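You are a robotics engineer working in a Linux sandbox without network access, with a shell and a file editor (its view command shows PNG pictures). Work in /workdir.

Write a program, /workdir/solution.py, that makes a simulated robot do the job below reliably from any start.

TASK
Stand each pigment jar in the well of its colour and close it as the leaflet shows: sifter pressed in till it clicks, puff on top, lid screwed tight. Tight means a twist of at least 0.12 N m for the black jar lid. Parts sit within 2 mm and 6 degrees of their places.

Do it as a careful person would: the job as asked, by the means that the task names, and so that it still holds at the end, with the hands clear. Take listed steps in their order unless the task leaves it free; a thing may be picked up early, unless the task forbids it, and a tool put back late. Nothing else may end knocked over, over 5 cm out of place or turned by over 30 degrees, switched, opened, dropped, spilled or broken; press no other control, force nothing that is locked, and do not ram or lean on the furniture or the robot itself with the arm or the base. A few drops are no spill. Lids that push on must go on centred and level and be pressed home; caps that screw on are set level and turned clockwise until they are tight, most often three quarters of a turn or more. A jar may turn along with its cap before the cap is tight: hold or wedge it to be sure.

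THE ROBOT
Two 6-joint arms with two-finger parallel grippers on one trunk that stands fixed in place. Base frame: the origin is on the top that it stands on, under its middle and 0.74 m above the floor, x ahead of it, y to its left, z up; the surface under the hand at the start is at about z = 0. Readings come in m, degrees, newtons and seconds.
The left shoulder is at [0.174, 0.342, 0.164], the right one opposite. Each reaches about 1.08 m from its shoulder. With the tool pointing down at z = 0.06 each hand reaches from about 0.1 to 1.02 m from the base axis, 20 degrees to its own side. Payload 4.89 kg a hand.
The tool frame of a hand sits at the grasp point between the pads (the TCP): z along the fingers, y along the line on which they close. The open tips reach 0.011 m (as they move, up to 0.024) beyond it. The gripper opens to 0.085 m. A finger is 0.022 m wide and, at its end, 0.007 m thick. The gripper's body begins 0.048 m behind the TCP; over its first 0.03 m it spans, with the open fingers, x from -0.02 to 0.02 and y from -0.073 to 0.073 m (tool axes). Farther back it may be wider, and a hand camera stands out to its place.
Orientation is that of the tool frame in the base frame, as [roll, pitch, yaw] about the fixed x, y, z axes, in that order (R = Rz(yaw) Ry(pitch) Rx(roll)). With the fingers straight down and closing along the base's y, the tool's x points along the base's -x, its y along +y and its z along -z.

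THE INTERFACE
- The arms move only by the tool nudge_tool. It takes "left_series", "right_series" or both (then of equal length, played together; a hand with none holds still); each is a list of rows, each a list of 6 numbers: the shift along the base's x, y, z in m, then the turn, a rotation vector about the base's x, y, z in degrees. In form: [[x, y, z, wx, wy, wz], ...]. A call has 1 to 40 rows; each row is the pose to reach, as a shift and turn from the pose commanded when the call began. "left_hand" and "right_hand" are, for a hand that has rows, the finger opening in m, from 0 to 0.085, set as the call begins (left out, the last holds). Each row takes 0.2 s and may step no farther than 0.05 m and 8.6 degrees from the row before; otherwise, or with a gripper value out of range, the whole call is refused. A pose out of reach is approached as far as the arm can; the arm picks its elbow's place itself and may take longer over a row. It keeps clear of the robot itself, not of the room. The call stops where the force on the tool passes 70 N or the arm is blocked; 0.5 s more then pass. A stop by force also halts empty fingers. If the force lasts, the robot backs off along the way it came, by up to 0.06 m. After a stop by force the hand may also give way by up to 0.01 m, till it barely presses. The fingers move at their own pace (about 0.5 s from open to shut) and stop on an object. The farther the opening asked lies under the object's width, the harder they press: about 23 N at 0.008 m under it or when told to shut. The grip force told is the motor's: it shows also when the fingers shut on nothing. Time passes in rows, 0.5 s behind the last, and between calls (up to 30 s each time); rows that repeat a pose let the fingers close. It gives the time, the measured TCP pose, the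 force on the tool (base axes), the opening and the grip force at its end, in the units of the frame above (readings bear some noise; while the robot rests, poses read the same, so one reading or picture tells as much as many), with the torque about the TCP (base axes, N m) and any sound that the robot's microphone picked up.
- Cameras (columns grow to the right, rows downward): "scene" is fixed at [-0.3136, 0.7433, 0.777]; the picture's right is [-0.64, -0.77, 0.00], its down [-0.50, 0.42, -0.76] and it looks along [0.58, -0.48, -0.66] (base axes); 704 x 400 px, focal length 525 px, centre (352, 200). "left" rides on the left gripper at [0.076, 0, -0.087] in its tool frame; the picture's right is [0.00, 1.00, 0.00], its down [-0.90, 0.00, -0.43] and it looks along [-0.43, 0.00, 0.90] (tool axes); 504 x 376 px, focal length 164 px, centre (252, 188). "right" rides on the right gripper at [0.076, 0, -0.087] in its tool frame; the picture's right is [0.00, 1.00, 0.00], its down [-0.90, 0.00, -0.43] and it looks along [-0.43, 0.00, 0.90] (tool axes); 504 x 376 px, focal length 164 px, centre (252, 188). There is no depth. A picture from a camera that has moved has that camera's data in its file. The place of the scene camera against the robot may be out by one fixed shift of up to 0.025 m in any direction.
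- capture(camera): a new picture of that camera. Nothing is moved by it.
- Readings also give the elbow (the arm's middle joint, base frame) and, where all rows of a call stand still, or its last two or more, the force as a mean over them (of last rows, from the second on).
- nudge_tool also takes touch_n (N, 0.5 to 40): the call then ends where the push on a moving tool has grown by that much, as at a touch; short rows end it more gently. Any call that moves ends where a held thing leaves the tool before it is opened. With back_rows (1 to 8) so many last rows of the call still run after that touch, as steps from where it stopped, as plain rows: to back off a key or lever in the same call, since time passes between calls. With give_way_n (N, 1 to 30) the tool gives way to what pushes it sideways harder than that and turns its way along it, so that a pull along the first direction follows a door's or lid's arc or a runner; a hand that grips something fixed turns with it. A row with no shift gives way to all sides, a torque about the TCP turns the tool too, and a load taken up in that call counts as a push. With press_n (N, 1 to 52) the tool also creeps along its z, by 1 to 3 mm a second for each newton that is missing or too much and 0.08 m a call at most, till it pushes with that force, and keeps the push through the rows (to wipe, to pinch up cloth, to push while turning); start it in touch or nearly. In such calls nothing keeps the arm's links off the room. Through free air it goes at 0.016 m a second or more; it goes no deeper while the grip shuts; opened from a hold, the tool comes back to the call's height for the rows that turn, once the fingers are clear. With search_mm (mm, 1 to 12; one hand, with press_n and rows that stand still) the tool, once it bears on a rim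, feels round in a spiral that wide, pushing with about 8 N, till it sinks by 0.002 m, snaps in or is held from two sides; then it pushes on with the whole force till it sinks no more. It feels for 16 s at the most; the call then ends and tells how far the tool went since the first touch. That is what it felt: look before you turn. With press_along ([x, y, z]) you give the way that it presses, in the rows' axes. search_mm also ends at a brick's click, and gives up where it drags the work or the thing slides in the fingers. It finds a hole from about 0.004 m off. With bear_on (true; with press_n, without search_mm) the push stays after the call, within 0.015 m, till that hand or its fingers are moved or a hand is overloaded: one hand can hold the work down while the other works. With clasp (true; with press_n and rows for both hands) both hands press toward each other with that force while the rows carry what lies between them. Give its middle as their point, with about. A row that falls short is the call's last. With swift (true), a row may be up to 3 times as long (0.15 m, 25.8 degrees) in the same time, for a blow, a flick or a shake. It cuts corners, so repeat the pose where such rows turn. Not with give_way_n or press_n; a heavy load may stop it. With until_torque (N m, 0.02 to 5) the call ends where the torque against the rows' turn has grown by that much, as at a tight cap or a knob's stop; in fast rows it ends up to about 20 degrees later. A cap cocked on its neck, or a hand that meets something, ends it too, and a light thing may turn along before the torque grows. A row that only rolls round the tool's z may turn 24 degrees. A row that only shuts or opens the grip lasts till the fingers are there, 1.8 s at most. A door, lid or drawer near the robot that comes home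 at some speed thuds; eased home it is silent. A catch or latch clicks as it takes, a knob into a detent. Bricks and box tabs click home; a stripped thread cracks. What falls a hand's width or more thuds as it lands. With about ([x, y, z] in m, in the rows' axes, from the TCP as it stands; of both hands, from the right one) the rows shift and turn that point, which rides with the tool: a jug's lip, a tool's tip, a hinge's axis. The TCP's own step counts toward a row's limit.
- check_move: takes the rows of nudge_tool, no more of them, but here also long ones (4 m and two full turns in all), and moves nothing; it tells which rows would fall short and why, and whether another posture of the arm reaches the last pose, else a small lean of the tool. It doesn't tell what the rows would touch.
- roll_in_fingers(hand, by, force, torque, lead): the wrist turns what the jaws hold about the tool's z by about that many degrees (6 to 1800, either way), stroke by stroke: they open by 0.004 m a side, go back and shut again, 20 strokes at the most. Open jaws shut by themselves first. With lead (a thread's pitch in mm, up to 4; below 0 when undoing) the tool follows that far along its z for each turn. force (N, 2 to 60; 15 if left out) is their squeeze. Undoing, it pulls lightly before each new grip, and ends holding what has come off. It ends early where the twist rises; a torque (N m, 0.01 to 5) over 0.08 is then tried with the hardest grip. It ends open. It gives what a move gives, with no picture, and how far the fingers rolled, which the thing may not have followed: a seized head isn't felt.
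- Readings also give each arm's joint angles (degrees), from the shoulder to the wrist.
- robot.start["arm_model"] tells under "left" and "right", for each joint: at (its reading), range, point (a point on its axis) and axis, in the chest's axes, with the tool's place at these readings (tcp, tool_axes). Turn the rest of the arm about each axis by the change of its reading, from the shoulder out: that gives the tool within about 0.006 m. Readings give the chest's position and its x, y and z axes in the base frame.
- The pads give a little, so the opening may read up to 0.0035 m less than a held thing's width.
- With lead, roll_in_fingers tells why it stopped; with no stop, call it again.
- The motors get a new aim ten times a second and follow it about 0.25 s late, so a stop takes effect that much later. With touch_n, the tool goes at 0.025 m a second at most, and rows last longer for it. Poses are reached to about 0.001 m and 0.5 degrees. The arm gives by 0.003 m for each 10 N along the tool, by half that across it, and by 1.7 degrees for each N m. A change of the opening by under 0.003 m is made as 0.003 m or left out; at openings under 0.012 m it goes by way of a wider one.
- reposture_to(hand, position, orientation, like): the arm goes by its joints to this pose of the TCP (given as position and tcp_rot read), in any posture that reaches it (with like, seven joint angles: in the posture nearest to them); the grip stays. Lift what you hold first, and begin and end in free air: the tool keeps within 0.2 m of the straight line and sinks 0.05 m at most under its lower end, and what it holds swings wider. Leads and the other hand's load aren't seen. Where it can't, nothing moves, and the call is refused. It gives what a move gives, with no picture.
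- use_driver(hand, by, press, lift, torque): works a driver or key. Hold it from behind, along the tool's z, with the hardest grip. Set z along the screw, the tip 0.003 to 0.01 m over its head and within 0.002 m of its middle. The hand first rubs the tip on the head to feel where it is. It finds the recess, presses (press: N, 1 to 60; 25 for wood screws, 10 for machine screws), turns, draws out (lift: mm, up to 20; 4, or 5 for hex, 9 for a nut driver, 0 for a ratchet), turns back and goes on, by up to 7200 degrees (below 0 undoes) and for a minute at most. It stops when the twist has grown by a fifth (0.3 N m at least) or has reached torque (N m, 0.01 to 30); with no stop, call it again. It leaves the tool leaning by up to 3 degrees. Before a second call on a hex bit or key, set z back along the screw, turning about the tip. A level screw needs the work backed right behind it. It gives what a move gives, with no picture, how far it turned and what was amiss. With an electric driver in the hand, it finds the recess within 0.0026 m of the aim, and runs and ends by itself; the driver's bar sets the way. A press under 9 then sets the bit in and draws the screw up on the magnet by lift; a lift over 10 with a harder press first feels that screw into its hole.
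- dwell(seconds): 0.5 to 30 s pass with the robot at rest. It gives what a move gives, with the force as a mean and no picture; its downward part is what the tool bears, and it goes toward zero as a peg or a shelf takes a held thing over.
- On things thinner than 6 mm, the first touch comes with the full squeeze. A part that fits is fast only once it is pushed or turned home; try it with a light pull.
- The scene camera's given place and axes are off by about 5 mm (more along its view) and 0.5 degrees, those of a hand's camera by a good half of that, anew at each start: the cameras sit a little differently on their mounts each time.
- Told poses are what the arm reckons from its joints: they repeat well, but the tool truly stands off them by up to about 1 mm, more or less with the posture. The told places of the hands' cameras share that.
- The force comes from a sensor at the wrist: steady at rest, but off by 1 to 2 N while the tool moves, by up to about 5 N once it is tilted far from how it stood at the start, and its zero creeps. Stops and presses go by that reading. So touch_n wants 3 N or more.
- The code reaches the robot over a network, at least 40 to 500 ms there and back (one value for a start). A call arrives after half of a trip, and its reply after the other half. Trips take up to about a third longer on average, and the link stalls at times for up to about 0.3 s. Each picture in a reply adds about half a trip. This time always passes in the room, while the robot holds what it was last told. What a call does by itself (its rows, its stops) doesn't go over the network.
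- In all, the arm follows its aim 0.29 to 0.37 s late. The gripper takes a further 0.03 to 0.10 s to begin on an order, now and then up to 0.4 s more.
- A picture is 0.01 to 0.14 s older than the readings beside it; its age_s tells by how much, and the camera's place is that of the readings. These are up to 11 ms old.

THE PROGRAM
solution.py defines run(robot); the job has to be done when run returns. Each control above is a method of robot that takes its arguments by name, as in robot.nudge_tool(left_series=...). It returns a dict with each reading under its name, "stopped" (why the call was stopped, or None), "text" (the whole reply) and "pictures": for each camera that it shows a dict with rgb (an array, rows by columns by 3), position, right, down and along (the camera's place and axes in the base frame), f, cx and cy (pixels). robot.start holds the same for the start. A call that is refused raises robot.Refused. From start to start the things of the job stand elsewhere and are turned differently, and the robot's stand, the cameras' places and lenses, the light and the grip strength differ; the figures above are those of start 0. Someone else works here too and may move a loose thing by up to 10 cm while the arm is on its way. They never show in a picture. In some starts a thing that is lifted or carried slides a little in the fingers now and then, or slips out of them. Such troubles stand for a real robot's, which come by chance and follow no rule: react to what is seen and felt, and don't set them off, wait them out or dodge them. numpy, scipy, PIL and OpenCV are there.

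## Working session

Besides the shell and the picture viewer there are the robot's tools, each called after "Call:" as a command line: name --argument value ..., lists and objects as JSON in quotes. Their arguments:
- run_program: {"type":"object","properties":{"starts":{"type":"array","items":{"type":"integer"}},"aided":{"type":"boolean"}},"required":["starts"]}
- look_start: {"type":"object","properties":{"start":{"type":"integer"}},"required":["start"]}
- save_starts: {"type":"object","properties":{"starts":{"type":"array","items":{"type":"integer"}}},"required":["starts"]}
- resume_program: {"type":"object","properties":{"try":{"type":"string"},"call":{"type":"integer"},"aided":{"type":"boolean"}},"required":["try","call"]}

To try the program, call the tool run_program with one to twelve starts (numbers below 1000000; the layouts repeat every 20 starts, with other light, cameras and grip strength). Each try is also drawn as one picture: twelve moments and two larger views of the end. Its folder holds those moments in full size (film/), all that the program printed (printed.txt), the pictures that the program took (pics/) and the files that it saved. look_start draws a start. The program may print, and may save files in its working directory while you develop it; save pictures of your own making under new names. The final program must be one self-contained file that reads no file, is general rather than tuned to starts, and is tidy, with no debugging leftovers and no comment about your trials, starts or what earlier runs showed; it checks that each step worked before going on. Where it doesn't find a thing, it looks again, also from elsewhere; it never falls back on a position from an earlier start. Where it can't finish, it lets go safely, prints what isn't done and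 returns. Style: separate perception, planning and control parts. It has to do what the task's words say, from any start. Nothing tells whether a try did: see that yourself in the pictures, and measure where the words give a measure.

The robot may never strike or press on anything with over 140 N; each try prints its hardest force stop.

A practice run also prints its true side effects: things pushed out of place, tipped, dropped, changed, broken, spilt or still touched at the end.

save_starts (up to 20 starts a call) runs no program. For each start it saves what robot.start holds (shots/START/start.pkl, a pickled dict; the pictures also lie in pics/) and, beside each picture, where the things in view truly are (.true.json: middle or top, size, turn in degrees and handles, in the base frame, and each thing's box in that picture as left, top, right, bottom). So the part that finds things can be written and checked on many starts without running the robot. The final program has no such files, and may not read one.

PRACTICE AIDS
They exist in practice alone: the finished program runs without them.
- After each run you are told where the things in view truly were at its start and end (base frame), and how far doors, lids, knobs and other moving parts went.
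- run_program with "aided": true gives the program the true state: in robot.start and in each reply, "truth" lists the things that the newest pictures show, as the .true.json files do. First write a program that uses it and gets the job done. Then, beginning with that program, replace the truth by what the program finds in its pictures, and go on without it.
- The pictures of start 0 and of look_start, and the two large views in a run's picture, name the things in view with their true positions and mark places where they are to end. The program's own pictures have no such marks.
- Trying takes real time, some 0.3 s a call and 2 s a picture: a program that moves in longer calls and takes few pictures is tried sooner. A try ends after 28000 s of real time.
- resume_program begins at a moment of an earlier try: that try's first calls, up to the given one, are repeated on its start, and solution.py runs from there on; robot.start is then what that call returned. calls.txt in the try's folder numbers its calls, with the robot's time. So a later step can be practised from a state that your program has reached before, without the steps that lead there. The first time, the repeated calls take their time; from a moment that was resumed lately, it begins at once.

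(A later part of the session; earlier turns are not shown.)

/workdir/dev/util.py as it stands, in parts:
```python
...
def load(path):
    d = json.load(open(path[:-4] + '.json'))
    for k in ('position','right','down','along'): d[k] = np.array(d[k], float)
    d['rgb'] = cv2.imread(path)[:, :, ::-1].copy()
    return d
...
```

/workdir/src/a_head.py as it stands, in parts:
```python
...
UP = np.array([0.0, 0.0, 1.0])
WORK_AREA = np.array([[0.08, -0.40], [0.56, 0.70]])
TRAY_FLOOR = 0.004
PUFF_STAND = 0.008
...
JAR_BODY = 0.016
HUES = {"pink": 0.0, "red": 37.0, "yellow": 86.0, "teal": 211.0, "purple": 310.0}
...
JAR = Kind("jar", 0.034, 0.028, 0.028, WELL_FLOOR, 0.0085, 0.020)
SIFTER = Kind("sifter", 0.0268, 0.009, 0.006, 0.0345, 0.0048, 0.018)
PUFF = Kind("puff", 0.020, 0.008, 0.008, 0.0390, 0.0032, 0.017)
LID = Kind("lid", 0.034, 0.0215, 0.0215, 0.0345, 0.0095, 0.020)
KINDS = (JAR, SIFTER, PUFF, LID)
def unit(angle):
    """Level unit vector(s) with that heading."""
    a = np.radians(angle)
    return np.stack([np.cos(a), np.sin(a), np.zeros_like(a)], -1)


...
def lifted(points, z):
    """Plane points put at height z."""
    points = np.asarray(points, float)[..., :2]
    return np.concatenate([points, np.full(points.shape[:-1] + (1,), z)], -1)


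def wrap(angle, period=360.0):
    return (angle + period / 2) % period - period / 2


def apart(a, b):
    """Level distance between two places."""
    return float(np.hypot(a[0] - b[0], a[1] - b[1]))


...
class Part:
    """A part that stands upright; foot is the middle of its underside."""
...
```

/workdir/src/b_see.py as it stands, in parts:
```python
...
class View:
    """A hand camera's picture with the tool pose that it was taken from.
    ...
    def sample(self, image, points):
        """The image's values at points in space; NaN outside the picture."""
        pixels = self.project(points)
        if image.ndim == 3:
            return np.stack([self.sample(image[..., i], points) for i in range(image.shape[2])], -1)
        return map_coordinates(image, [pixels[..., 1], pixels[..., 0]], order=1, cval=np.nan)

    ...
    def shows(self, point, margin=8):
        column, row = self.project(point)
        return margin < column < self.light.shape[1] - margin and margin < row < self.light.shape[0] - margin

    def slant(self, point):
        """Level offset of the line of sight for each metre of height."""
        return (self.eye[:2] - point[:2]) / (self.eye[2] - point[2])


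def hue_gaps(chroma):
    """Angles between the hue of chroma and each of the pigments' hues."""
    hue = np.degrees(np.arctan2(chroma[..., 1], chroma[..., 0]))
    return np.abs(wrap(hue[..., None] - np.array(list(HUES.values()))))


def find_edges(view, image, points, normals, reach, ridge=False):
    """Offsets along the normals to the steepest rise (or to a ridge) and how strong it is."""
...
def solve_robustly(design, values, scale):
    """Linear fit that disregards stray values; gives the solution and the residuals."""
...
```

View /tmp/m.png

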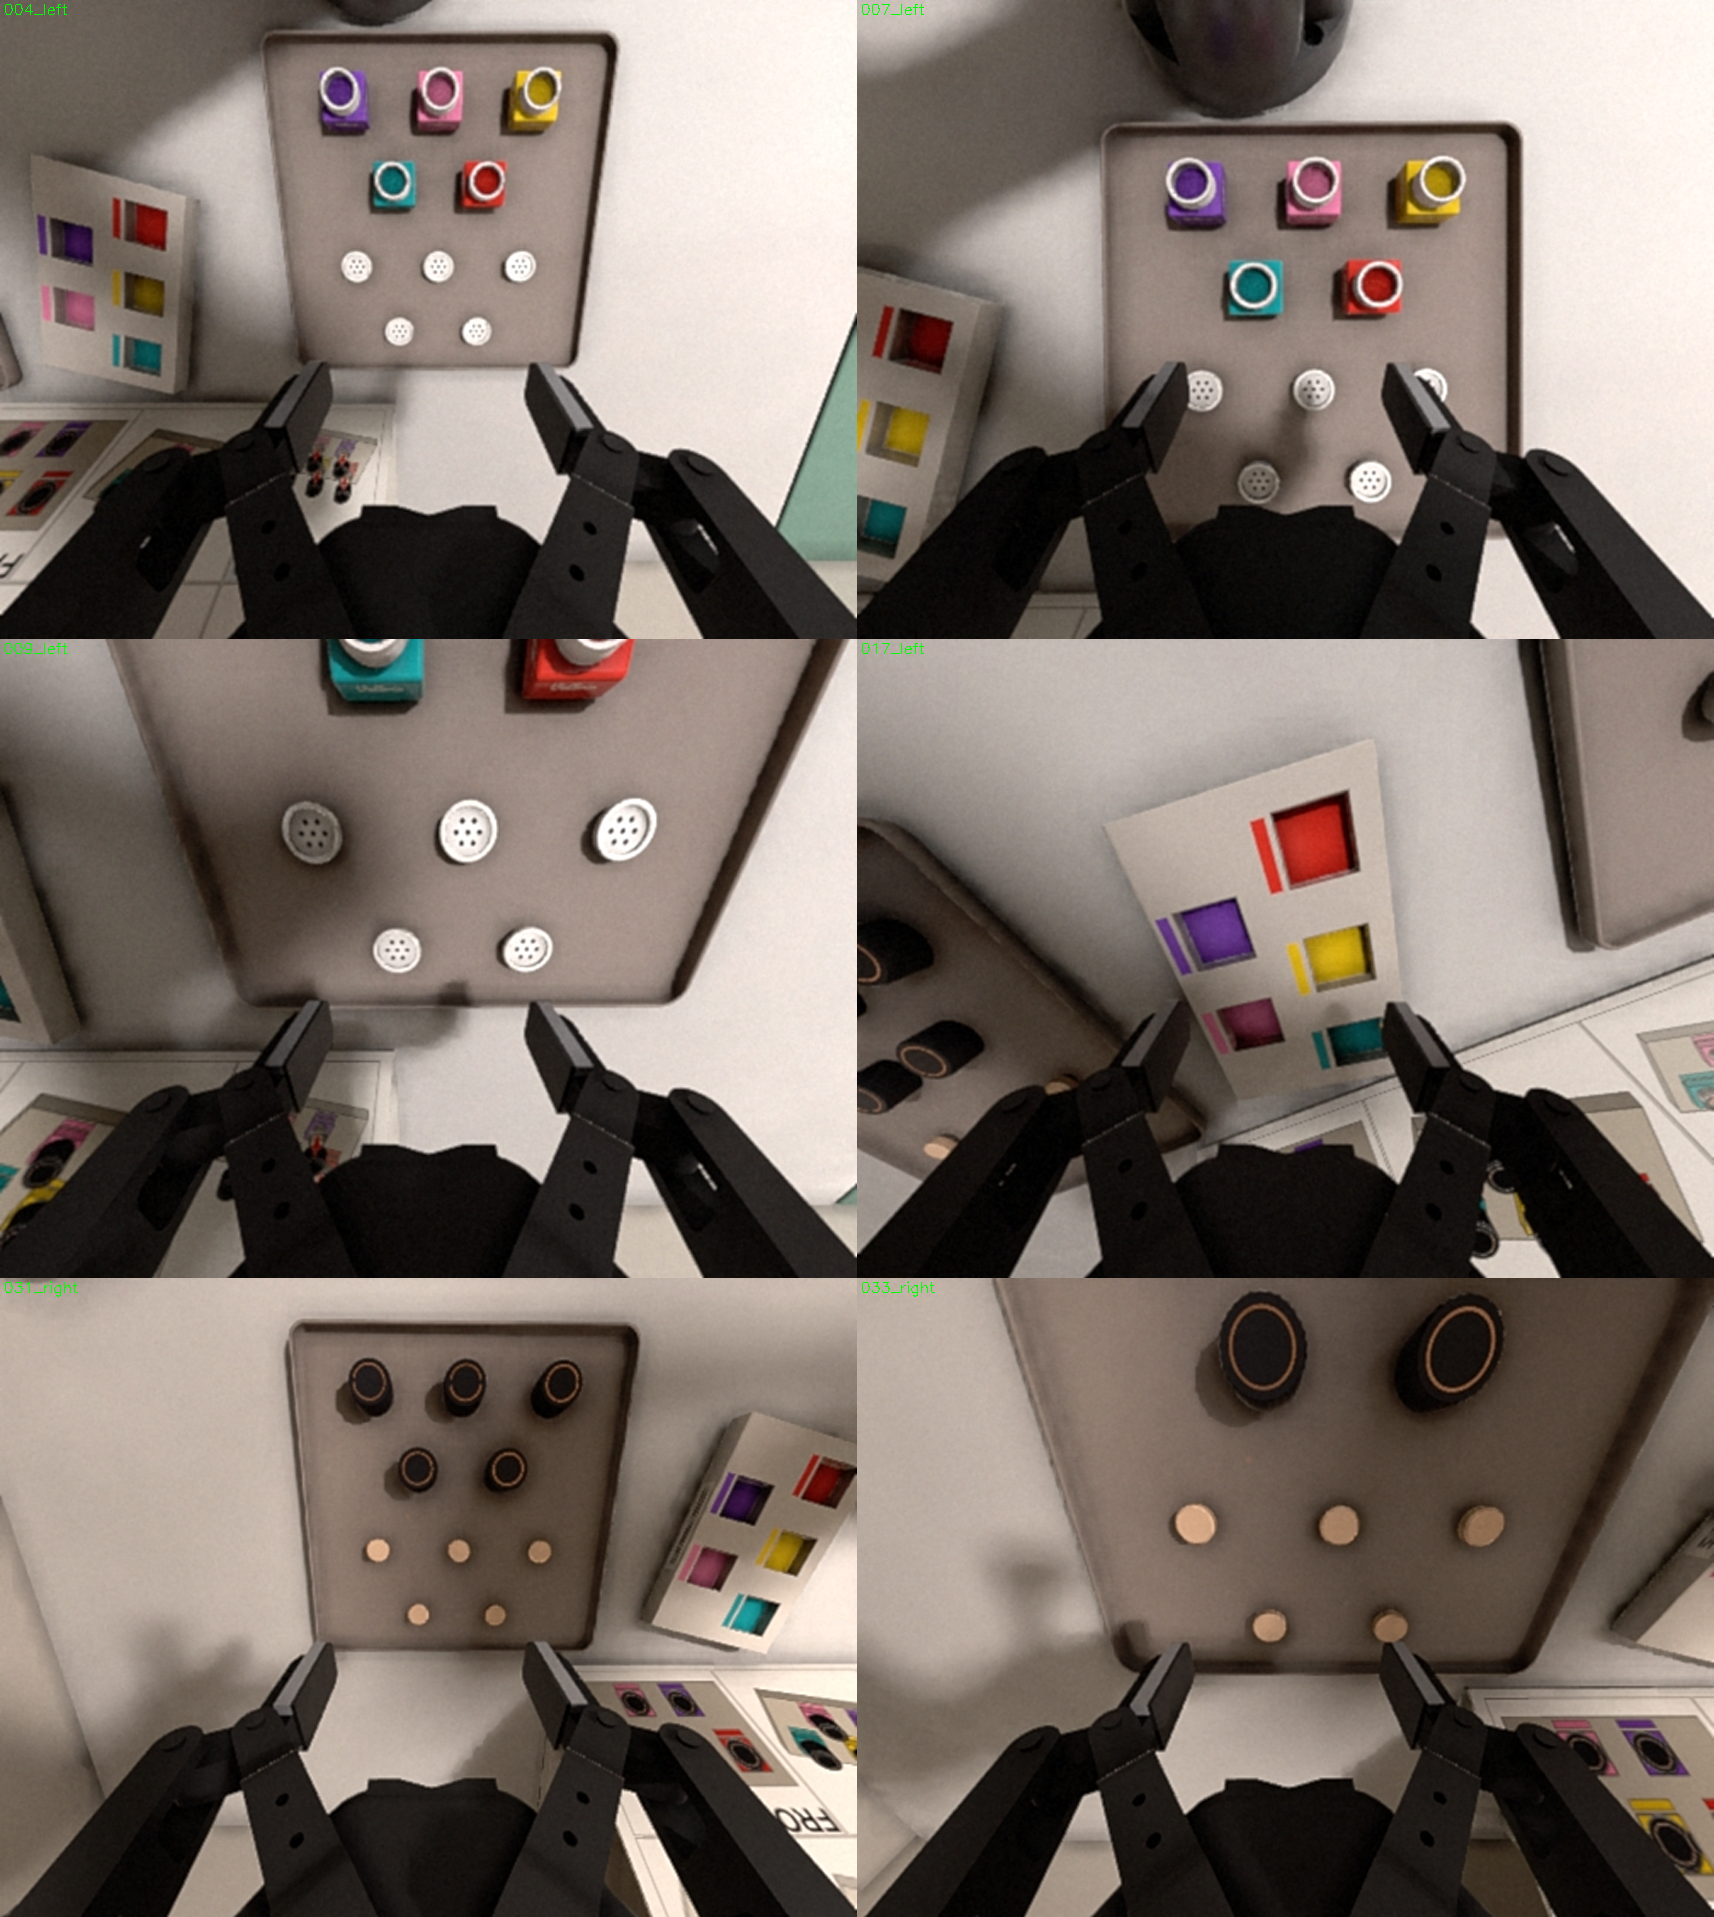

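View /tmp/m2.png

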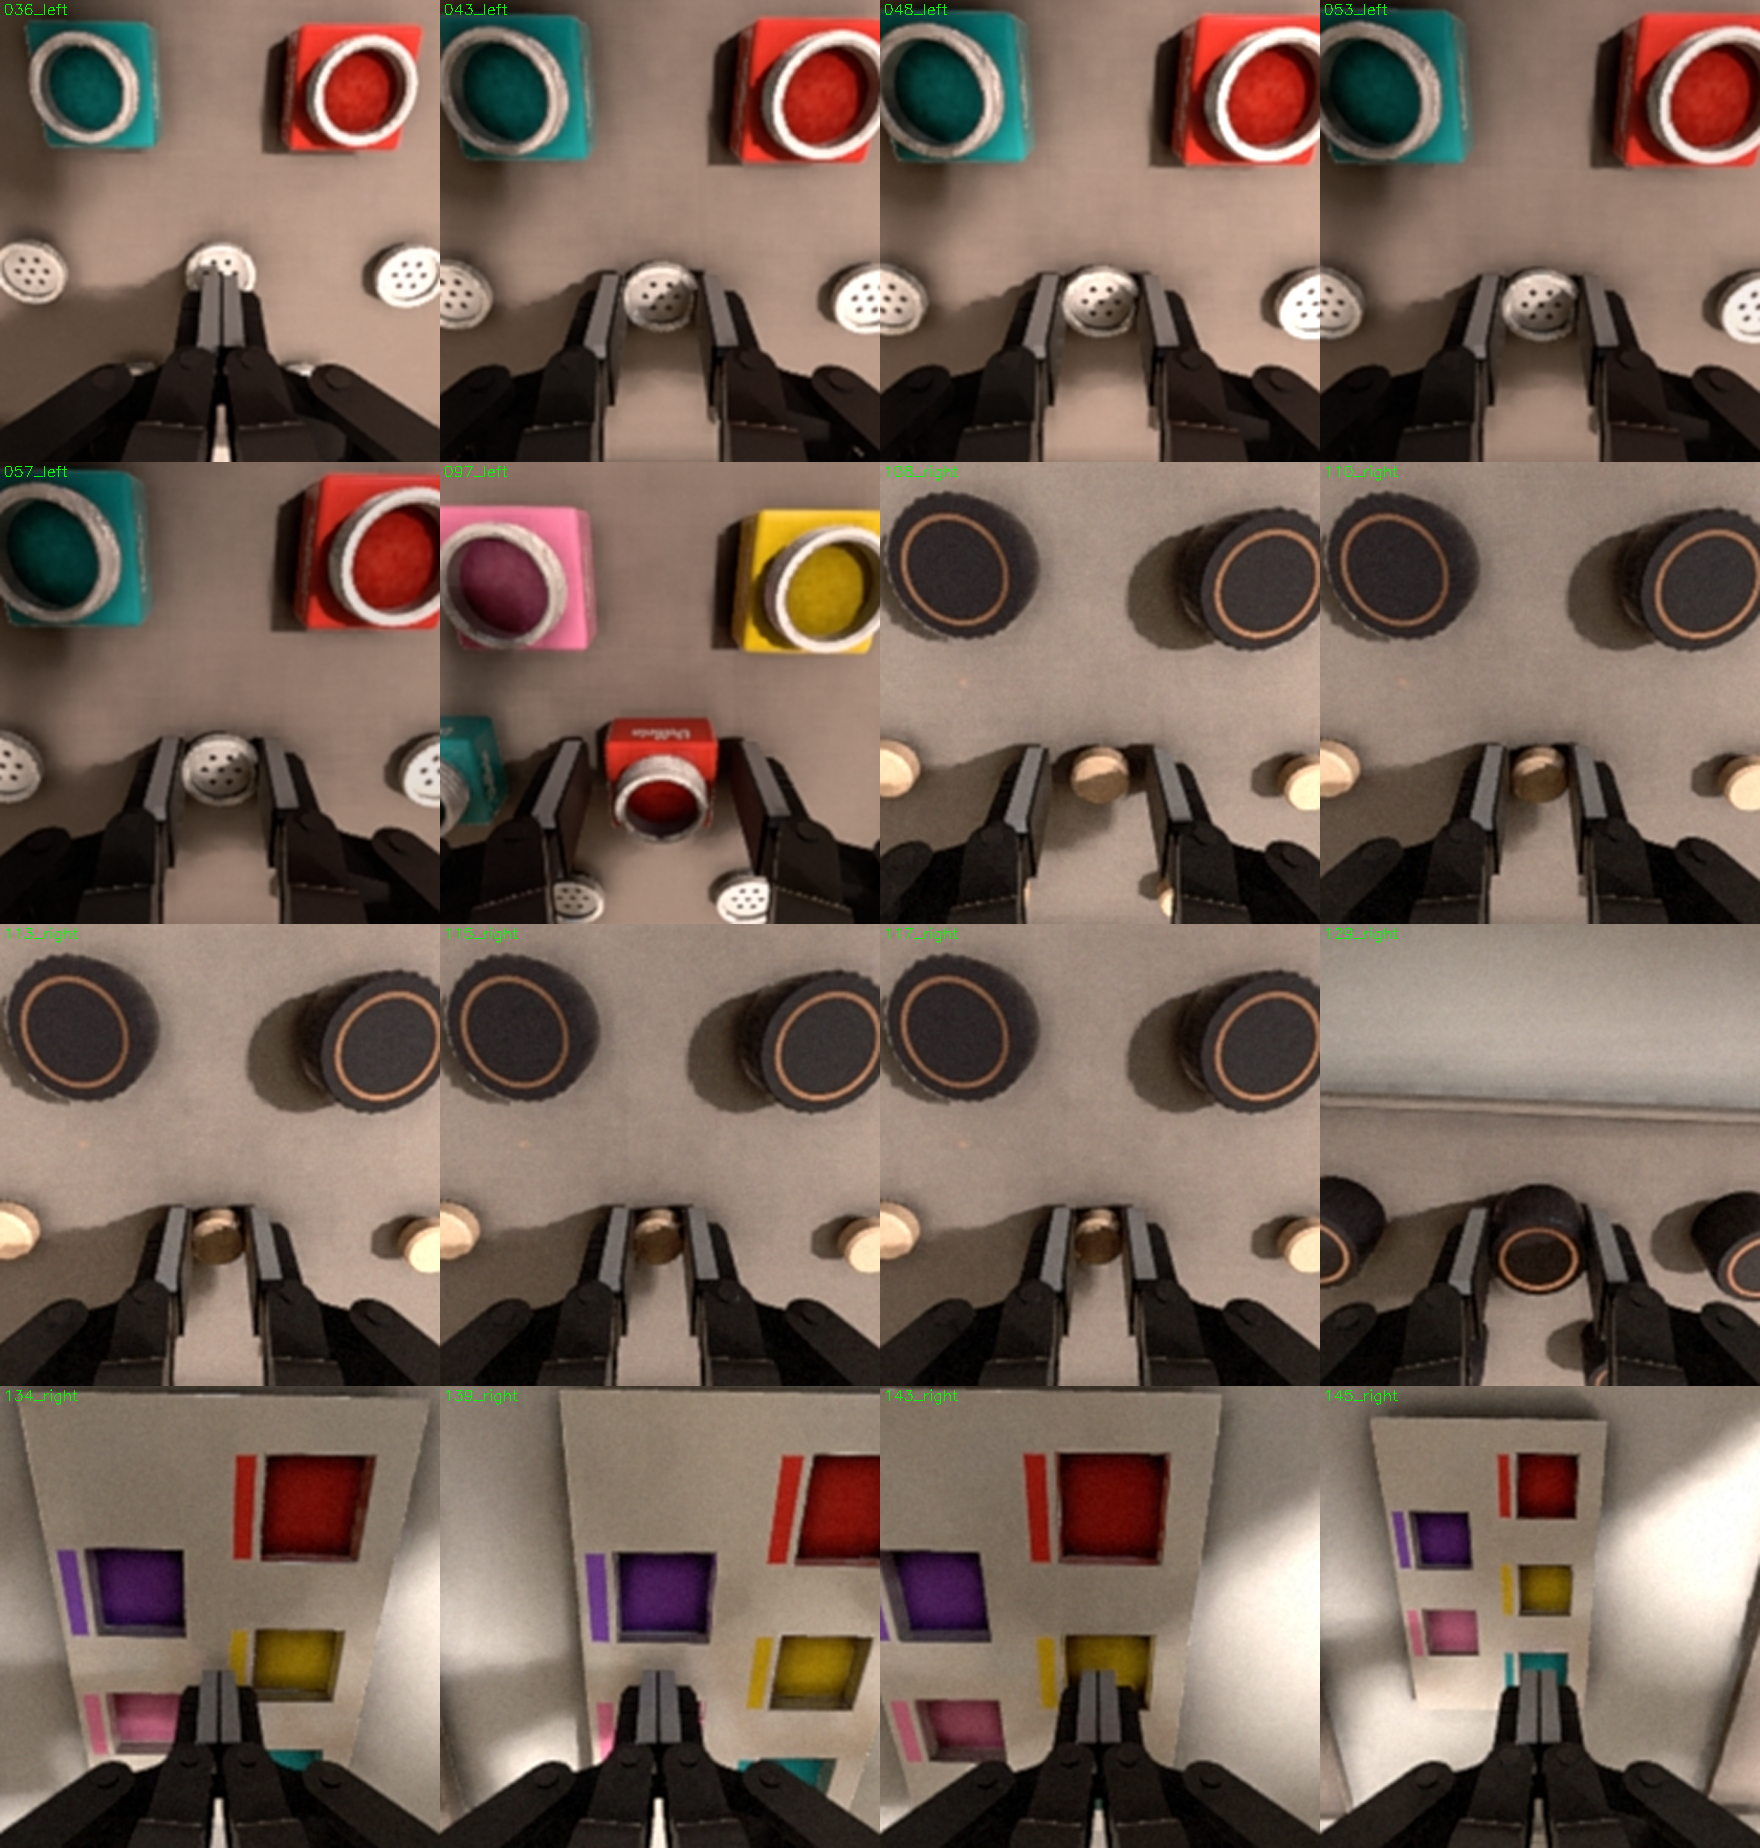

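```bash
cd /workdir && cat > src/c_parts.py <<'EOF'
# ---- the parts -----------------------------------------------------------------------

NECK_RADIUS = 0.0134
RIM_RADIUS = 0.0123
RING_RADIUS = 0.0125
HOLES_RADIUS = 0.0063
SPOKES = unit(np.arange(48) * 7.5)


def likeness(view, kind, area, z):
    """A top view, in cells of 1 mm, of how much each place looks like the middle of such a part."""
    def plan(image):
        return cv2.GaussianBlur(view.plan(image, area, z, 0.001), (0, 0), 0.6)

    def ring(image, radius):
        shifts = np.rint(SPOKES[::3, :2] * radius * 1000).astype(int)
        return np.stack([np.roll(image, -shift, (0, 1)) for shift in shifts])

    def nearly_all(contrasts):
        return np.partition(contrasts, 3, axis=0)[3]

    def middle(image):
        return cv2.blur(plan(image), (7, 7))

    if kind is JAR:
        plain = plan(view.white - view.vivid)
        return nearly_all(ring(plain, RIM_RADIUS) - ring(plain, 0.003)) * (middle(view.vivid) > 0.25) / 2
    if kind is LID:
        red = plan(np.log(view.rgb[..., 0]))
        return nearly_all(ring(red, RING_RADIUS) - np.maximum(ring(red, 0.009), ring(red, 0.0157)))
    if kind is SIFTER:
        white = plan(view.white)
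        return nearly_all(ring(white, 0.0115) - ring(white, 0.017)) * (middle(view.vivid) < 0.12)
    tan, warm = plan(view.light + 2 * view.warm), middle(view.warm)
    return nearly_all(ring(tan, 0.0075) - ring(tan, 0.014)) * (warm > 0.1) * (middle(view.vivid) < 0.55)


def fit_circle(view, image, centre, radius, depth=0.0, ridge=False):
    """Fits a bright ring, or the outline of a bright cylinder that reaches down by depth.

    Gives the centre, the radius and the share of the circle that was seen.
    """
    centre, grown = np.array(centre, float), 0.0
    drop = np.outer(SPOKES[:, :2] @ view.slant(centre) > 0, UP * depth)
    for reach in (0.003, 0.0018, 0.0012):
        offsets, strength = find_edges(view, image, centre + SPOKES * (radius + grown) - drop, -SPOKES, reach, ridge)
        used = strength > 0.25 * np.percentile(strength, 75) + 1e-6
        if used.sum() < 12:
            return centre, radius, 0.0
        design = np.r_[np.c_[SPOKES[used, :2], np.ones(used.sum())], [[0, 0, 1]]]
        step, residuals = solve_robustly(design, np.r_[-offsets[used], -grown], 0.0004)
        centre[:2] += step[:2]
        grown += step[2]
    return centre, radius + grown, np.sum(np.abs(residuals[:-1]) < 0.0005) / len(SPOKES)


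def fit_holes(view, centre):
    """Fits a sifter's seven holes. Gives their middle and how dark the fainter ones are."""
    cell, half = 0.0002, 0.0135
    light = view.plan(view.light, np.array([centre[:2] - half, centre[:2] + half]), centre[2], cell)
    dark = cv2.GaussianBlur(light, (0, 0), 9) - cv2.GaussianBlur(light, (0, 0), 3.5)
    best = (-np.inf, centre)
    for angle in np.arange(0, 60, 3.0):
        shifts = np.rint(np.r_[[[0, 0]], unit(angle + np.arange(6) * 60)[:, :2]] * HOLES_RADIUS / cell).astype(int)
        holes = np.sort([np.roll(dark, -shift, (0, 1))[50:-50, 50:-50] for shift in shifts], axis=0)
        score = holes[:5].mean(0)
        peak = np.array(np.unravel_index(score.argmax(), score.shape))
        if score.max() > best[0]:
            best = (score.max(), lifted(centre[:2] - half + (peak + 50) * cell, centre[2]))
    return best[1], best[0]


def fit_square(view, foot, chroma):
    """The turn of a jar's square body, from the outline of its colour."""
    colour = view.chroma @ (chroma / np.linalg.norm(chroma)).astype(np.float32)
    yaws = np.arange(-45.0, 45.0)
    normals = unit(yaws[:, None] + np.arange(4) * 90.0)[:, :, None]
    points = foot + normals * JAR.width / 2 + np.cross(UP, normals) * np.linspace(-0.015, 0.015, 11)[:, None]
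    points = points + UP * JAR_BODY * (normals[..., :2] @ view.slant(foot) < 0)[..., None]
    contrast = view.sample(colour, points - 0.0012 * normals) - view.sample(colour, points + 0.0012 * normals)
    return yaws[gaussian_filter1d(np.nan_to_num(contrast).sum((1, 2)), 2, mode="wrap").argmax()]


def measure(view, kind, foot):
    """Measures a part that stands within about 3 mm of foot, at that height. Gives a Part or None."""
    mark = foot + UP * kind.mark
    if kind is JAR:
        mark, radius, seen = fit_circle(view, view.white, mark, RIM_RADIUS, ridge=True)
        good = seen > 0.55 and abs(radius - RIM_RADIUS) < 0.001
    elif kind is LID:
        mark, radius, seen = fit_circle(view, np.log(view.rgb[..., 0]), mark, RING_RADIUS, ridge=True)
        good = seen > 0.55 and abs(radius - RING_RADIUS) < 0.001
    elif kind is SIFTER:
        mark, seen = fit_holes(view, mark)
        good = seen > 0.004; radius = 0
    else:
        mark, radius, seen = fit_circle(view, view.light + 2 * view.warm, mark, PUFF.width / 2, PUFF.height)
        good = seen > 0.4 and abs(radius - PUFF.width / 2) < 0.0015
    part = Part(kind, mark - UP * kind.mark, score=seen); part.radius = radius; part.good = good
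    if kind is JAR:
        chroma = np.nanmedian(view.sample(view.chroma, mark + SPOKES * 0.003), 0)
        part.colour = list(HUES)[hue_gaps(chroma).argmin()]
        part.yaw = fit_square(view, part.foot, chroma)
    return part


def find_parts(view, kind, area, z):
    """The parts of a kind in an area of the view, taken to stand at height z."""
    area = area + np.array([[-0.02], [0.02]])
    score = likeness(view, kind, area, z + kind.mark)
    peaks = np.argwhere((score >= cv2.dilate(score, np.ones((17, 17)))) & (score > 0.1))
    parts = []
    for peak in peaks[np.all((peaks >= 20) & (peaks < np.array(score.shape) - 20), axis=1)]:
        foot = lifted(area[0] + peak * 0.001, z)
        if view.shows(foot + UP * kind.mark):
            part = measure(view, kind, foot); part.like = score[tuple(peak)]
            parts.append(part)
    return parts
EOF
cat > dev/t_parts.py <<'EOF'
import pickle,glob,time,sys,warnings
warnings.filterwarnings('ignore')
exec(open('src/a_head.py').read()+open('src/b_see.py').read()+open('src/c_parts.py').read())
np.set_printoptions(suppress=True,linewidth=200,precision=2)
MO=pickle.load(open('dev/mounts.pkl','rb'))
NM={JAR:'pigment jar',SIFTER:'sifter',PUFF:'puff',LID:'lid'}
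for kind in KINDS:
  if len(sys.argv)>1 and kind.name not in sys.argv: continue
  TP=[];FP=[];miss=[];T=0
  for f in sorted(glob.glob('runs/012_start*/log.pkl')):
    L=pickle.load(open(f,'rb'))
    for i,e in enumerate(L):
        v=View(e['pic'],e['pos'],MO[f,e['side']])
        z=PUFF_STAND if kind is PUFF else TRAY_FLOOR
        t0=time.time();P=find_parts(v,kind,WORK_AREA,z);T+=time.time()-t0
        tr=[t for t in e['truth'] if NM[kind] in t['name']]
        hit=set()
        for p in P:
            d=[apart(p.foot,t['centre']) for t in tr]
            if d and min(d)<0.008:
                t=tr[np.argmin(d)];hit.add(np.argmin(d))
                if e['tag'].endswith(('left','right')):
                  TP.append([p.like,p.score,p.radius*1e3,*(p.foot[:2]-t['centre'][:2])*1e3,wrap(p.yaw-t['yaw'],90) if kind is JAR else 0,p.good,p.colour in t['name'],e['tag'].startswith('near'),int(f[14:16]),i])
            else: FP.append([p.like,p.score,p.radius*1e3,*p.foot[:2],p.good,int(f[14:16]),i])
        if e['tag']==('survey_left' if kind in(JAR,SIFTER) else 'survey_right'):
            miss+=[(f[14:16],t['centre']) for j,t in enumerate(tr) if j not in hit and (t['centre'][1]>.2)==(kind in(JAR,SIFTER))]
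  TP=np.array(TP);FP=np.array(FP).reshape(-1,8)
  print(kind.name,len(TP),'time',round(T/144,2),'miss',miss)
  for near in (0,1):
    X=TP[TP[:,8]==near][:,:8]; print(' near',near); print(np.percentile(X,[0,5,50,95,100],axis=0).round(3))
  print(' notgood',TP[TP[:,6]==0][:12])
  G=FP[FP[:,5]>0]
  print(' FP',len(FP),len(G)); print(G[np.argsort(-G[:,0])][:10].round(3))
EOF
python dev/t_parts.py
```

```text
jar 92 time 0.76 miss []
 near 0
[[  0.47   0.5   11.25  -1.2   -1.47 -14.     0.     1.  ]
 [  0.5    0.56  11.38  -0.87  -1.16 -10.05   0.     1.  ]
 [  1.61   0.84  11.93   0.41  -0.33   0.     1.     1.  ]
 [  2.05   0.96  12.12   1.8    1.1   10.05   1.     1.  ]
 [  2.08   0.98  12.22   1.83   1.16  28.     1.     1.  ]]
 near 1
[[  0.36   0.5   10.04  -1.03  -1.29 -11.     0.     0.  ]
 [  0.5    0.57  11.36  -0.75  -1.02  -7.45   0.     1.  ]
 [  1.49   0.79  11.96   0.14  -0.21   0.     1.     1.  ]
 [  2.04   0.96  12.29   1.53   1.15  10.     1.     1.  ]
 [  2.09   0.98  13.25   1.9    2.98  27.     1.     1.  ]]
 notgood [[ 1.1   0.5  12.35 -0.12 -0.91  2.    0.    1.    1.   22.    2.  ]
 [ 1.46  0.5  11.86  0.41 -0.55 -3.    0.    1.    0.   24.    0.  ]
 [ 0.37  0.54 13.25  0.13  2.98 27.    0.    0.    1.   26.    1.  ]
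 [ 1.51  0.79 11.29  1.51  1.14 -1.    0.    1.    1.   26.    2.  ]
 [ 1.66  0.5  11.85  0.27 -1.19 -3.    0.    1.    0.   29.    0.  ]
 [ 1.62  0.77 11.25  0.58 -0.73  0.    0.    1.    0.   34.    0.  ]
 [ 1.55  0.58 10.04 -0.77  1.15  4.    0.    1.    1.   39.    1.  ]]
 FP 7591 13
[[ 1.6   0.96 11.7   0.3   0.46  1.   26.   12.  ]
 [ 1.32  0.69 12.41  0.23  0.49  1.   26.   17.  ]
 [ 0.68  0.6  11.67  0.37  0.31  1.   26.   16.  ]
 [ 0.67  0.56 12.99  0.3   0.37  1.   39.   12.  ]
 [ 0.55  0.65 12.04  0.29  0.25  1.   34.   13.  ]
 [ 0.49  0.56 13.19  0.19  0.    1.   20.    3.  ]
 [ 0.41  0.56 12.42  0.26  0.2   1.   29.    4.  ]
 [ 0.35  0.58 11.57  0.34 -0.07  1.   20.   17.  ]
 [ 0.33  0.56 11.9   0.44 -0.04  1.   20.   12.  ]
 [ 0.25  0.58 11.53  0.32 -0.07  1.   29.    8.  ]]
sifter 64 time 0.42 miss []
 near 0
[[ 0.42  0.03  0.   -0.9  -0.7   0.    1.    1.  ]
 [ 0.44  0.04  0.   -0.64 -0.47  0.    1.    1.  ]
 [ 0.55  0.09  0.    0.2   0.3   0.    1.    1.  ]
 [ 0.61  0.19  0.    1.3   0.87  0.    1.    1.  ]
 [ 0.63  0.21  0.    1.7   0.9   0.    1.    1.  ]]
 near 1
[[ 0.22  0.03  0.   -0.7  -1.5   0.    1.    1.  ]
 [ 0.33  0.1   0.   -0.5  -0.7   0.    1.    1.  ]
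 [ 0.5   0.21  0.    0.3   0.3   0.    1.    1.  ]
 [ 0.86  0.36  0.    1.5   0.93  0.    1.    1.  ]
 [ 0.88  0.42  0.    3.5   3.9   0.    1.    1.  ]]
 notgood []
 FP 565 269
[[ 0.78  0.1   0.    0.39  0.39  1.   34.    1.  ]
 [ 0.75  0.    0.    0.32  0.41  1.   39.   17.  ]
 [ 0.7   0.12  0.    0.39  0.39  1.   34.    2.  ]
 [ 0.69  0.12  0.    0.39  0.32  1.   34.    2.  ]
 [ 0.62  0.1   0.    0.45  0.33  1.   39.    2.  ]
 [ 0.61  0.05  0.    0.44  0.39  1.   26.    0.  ]
 [ 0.57  0.09  0.    0.39  0.43  1.   20.    0.  ]
 [ 0.57  0.19  0.    0.39  0.43  1.   20.    1.  ]
 [ 0.57  0.03  0.    0.44  0.41  1.   39.    0.  ]
 [ 0.56  0.19  0.    0.44  0.44  1.   21.    0.  ]]
puff 102 time 0.5 miss []
 near 0
[[ 0.56  0.44  9.14 -1.71 -1.83  0.    1.    1.  ]
 [ 0.61  0.52  9.37 -0.52 -1.64  0.    1.    1.  ]
 [ 0.76  0.67 10.11  0.21  0.03  0.    1.    1.  ]
 [ 0.85  0.88 10.82  1.22  2.07  0.    1.    1.  ]
 [ 0.85  0.9  11.38  1.87  3.8   0.    1.    1.  ]]
 near 1
[[ 0.17  0.23  8.01 -2.95 -2.56  0.    0.    1.  ]
 [ 0.34  0.38  8.61 -1.94 -1.72  0.    0.    1.  ]
 [ 0.77  0.77  9.75  0.07 -0.2   0.    1.    1.  ]
 [ 0.9   0.92 10.59  1.12  2.89  0.    1.    1.  ]
 [ 0.91  1.   12.08  2.19  3.69  0.    1.    1.  ]]
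 notgood [[ 0.2   0.6   8.    1.13 -1.73  0.    0.    1.    1.   20.   11.  ]
 [ 0.33  0.42  8.42  0.26 -1.67  0.    0.    1.    1.   21.   10.  ]
 [ 0.22  0.33  8.11  0.83 -2.56  0.    0.    1.    1.   24.   10.  ]
 [ 0.74  0.29  8.58 -1.95 -2.33  0.    0.    1.    1.   29.   11.  ]
 [ 0.17  0.38 12.08  1.51  2.91  0.    0.    1.    1.   34.   11.  ]
 [ 0.63  0.23 11.8  -2.95  2.48  0.    0.    1.    1.   39.   11.  ]]
 FP 1758 137
[[ 0.84  0.42 10.68  0.24  0.34  1.   26.   15.  ]
 [ 0.69  0.56 10.18  0.47 -0.11  1.   26.   12.  ]
 [ 0.63  0.73  9.63  0.47 -0.19  1.   26.   12.  ]
 [ 0.48  0.44  9.77  0.32  0.51  1.   21.    4.  ]
 [ 0.41  0.44  9.79  0.26  0.49  1.   26.    4.  ]
 [ 0.4   0.42 10.56  0.26  0.55  1.   29.    0.  ]
 [ 0.4   0.42 10.39  0.49 -0.05  1.   26.    6.  ]
 [ 0.39  0.44 10.92  0.19  0.54  1.   20.    1.  ]
 [ 0.39  0.42  9.84  0.24  0.42  1.   39.    0.  ]
 [ 0.38  0.42 10.04  0.24  0.53  1.   24.    0.  ]]
lid 33 time 0.47 miss [('22', [0.254, -0.089, 0.015]), ('26', [0.269, -0.158, 0.015]), ('34', [0.22, -0.131, 0.015]), ('34', [0.216, -0.206, 0.015]), ('39', [0.255, -0.116, 0.015]), ('39', [0.249, -0.191, 0.015])]
 near 0
[[ 0.11  0.88 11.79 -1.85 -1.21  0.    1.    1.  ]
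 [ 0.14  0.9  11.81 -1.42 -1.16  0.    1.    1.  ]
 [ 0.28  0.98 11.92 -0.3  -0.27  0.    1.    1.  ]
 [ 0.46  1.   12.01  0.33  0.58  0.    1.    1.  ]
 [ 0.48  1.   12.02  0.43  0.58  0.    1.    1.  ]]
 near 1
[[ 0.14  1.   11.92 -1.43 -1.1   0.    1.    1.  ]
 [ 0.15  1.   11.92 -0.68 -0.58  0.    1.    1.  ]
 [ 0.27  1.   11.97 -0.1  -0.02  0.    1.    1.  ]
 [ 0.52  1.   12.    0.28  0.36  0.    1.    1.  ]
 [ 0.59  1.   12.    0.31  0.37  0.    1.    1.  ]]
 notgood []
 FP 218 202
[[ 1.35  0.67 12.79  0.31  0.43  1.   21.    2.  ]
 [ 1.06  0.79 12.48  0.31  0.43  1.   21.    1.  ]
 [ 0.96  0.75 12.4   0.31  0.43  1.   21.    0.  ]
 [ 0.93  0.81 12.3   0.31  0.42  1.   29.    0.  ]
 [ 0.91  0.77 12.46  0.26  0.43  1.   20.    1.  ]
 [ 0.87  0.83 12.49  0.31  0.42  1.   24.    1.  ]
 [ 0.79  0.85 12.25  0.31  0.42  1.   24.    0.  ]
 [ 0.67  0.75 11.97  0.31  0.42  1.   24.    2.  ]
 [ 0.63  0.79 12.33  0.34  0.37  1.   22.    0.  ]
 [ 0.59  0.94 11.96  0.32 -0.07  1.   21.    9.  ]]
```

```bash
cd /workdir && cat > dev/sheet.py <<'EOF'
import pickle,glob,time,sys,warnings
warnings.filterwarnings('ignore')
exec(open('src/a_head.py').read()+open('src/b_see.py').read()+open('src/c_parts.py').read())
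MO=pickle.load(open('dev/mounts.pkl','rb'))
NM={JAR:'pigment jar',SIFTER:'sifter',PUFF:'puff',LID:'lid'}
kind=[k for k in KINDS if k.name==sys.argv[1]][0]
rows=[]
for f in sorted(glob.glob('runs/012_start*/log.pkl')):
    L=pickle.load(open(f,'rb')); row=[]
    for i,e in enumerate(L):
        if not e['tag'].endswith('left' if kind in(JAR,SIFTER) else 'right'): continue
        v=View(e['pic'],e['pos'],MO[f,e['side']])
        for t in [t for t in e['truth'] if NM[kind] in t['name']][:4]:
            foot=lifted(t['centre'],t['foot_top_z'][0])
            if not v.shows(foot): continue
            p=measure(v,kind,foot+[0.001,-0.001,0])
            h=0.03; c=0.0004; A=np.array([foot[:2]-h,foot[:2]+h])
            im=np.clip(v.plan(v.rgb,A,foot[2]+kind.mark,c),0,255).astype(np.uint8)[:150,:150,::-1].copy()
            q=((p.foot[:2]-A[0])/c*16).astype(int)
            cv2.circle(im,(q[1],q[0]),int(max(p.radius,.0063)/c*16),(0,255,0),1,cv2.LINE_AA,4)
            cv2.putText(im,'%s/%d %.2f %d'%(f[14:16],i,p.score,wrap(p.yaw-t['yaw'],90) if kind is JAR else 0),(2,12),0,0.42,(255,255,0),1)
            row.append(im)
    row=(row+[row[0]*0]*12)[:11]; rows.append(np.hstack(row))
cv2.imwrite('/tmp/m.png',np.vstack(rows))
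EOF
python dev/sheet.py jar; cp /tmp/m.png /tmp/m2.png; python dev/sheet.py puff
```

```text
(no output)
```

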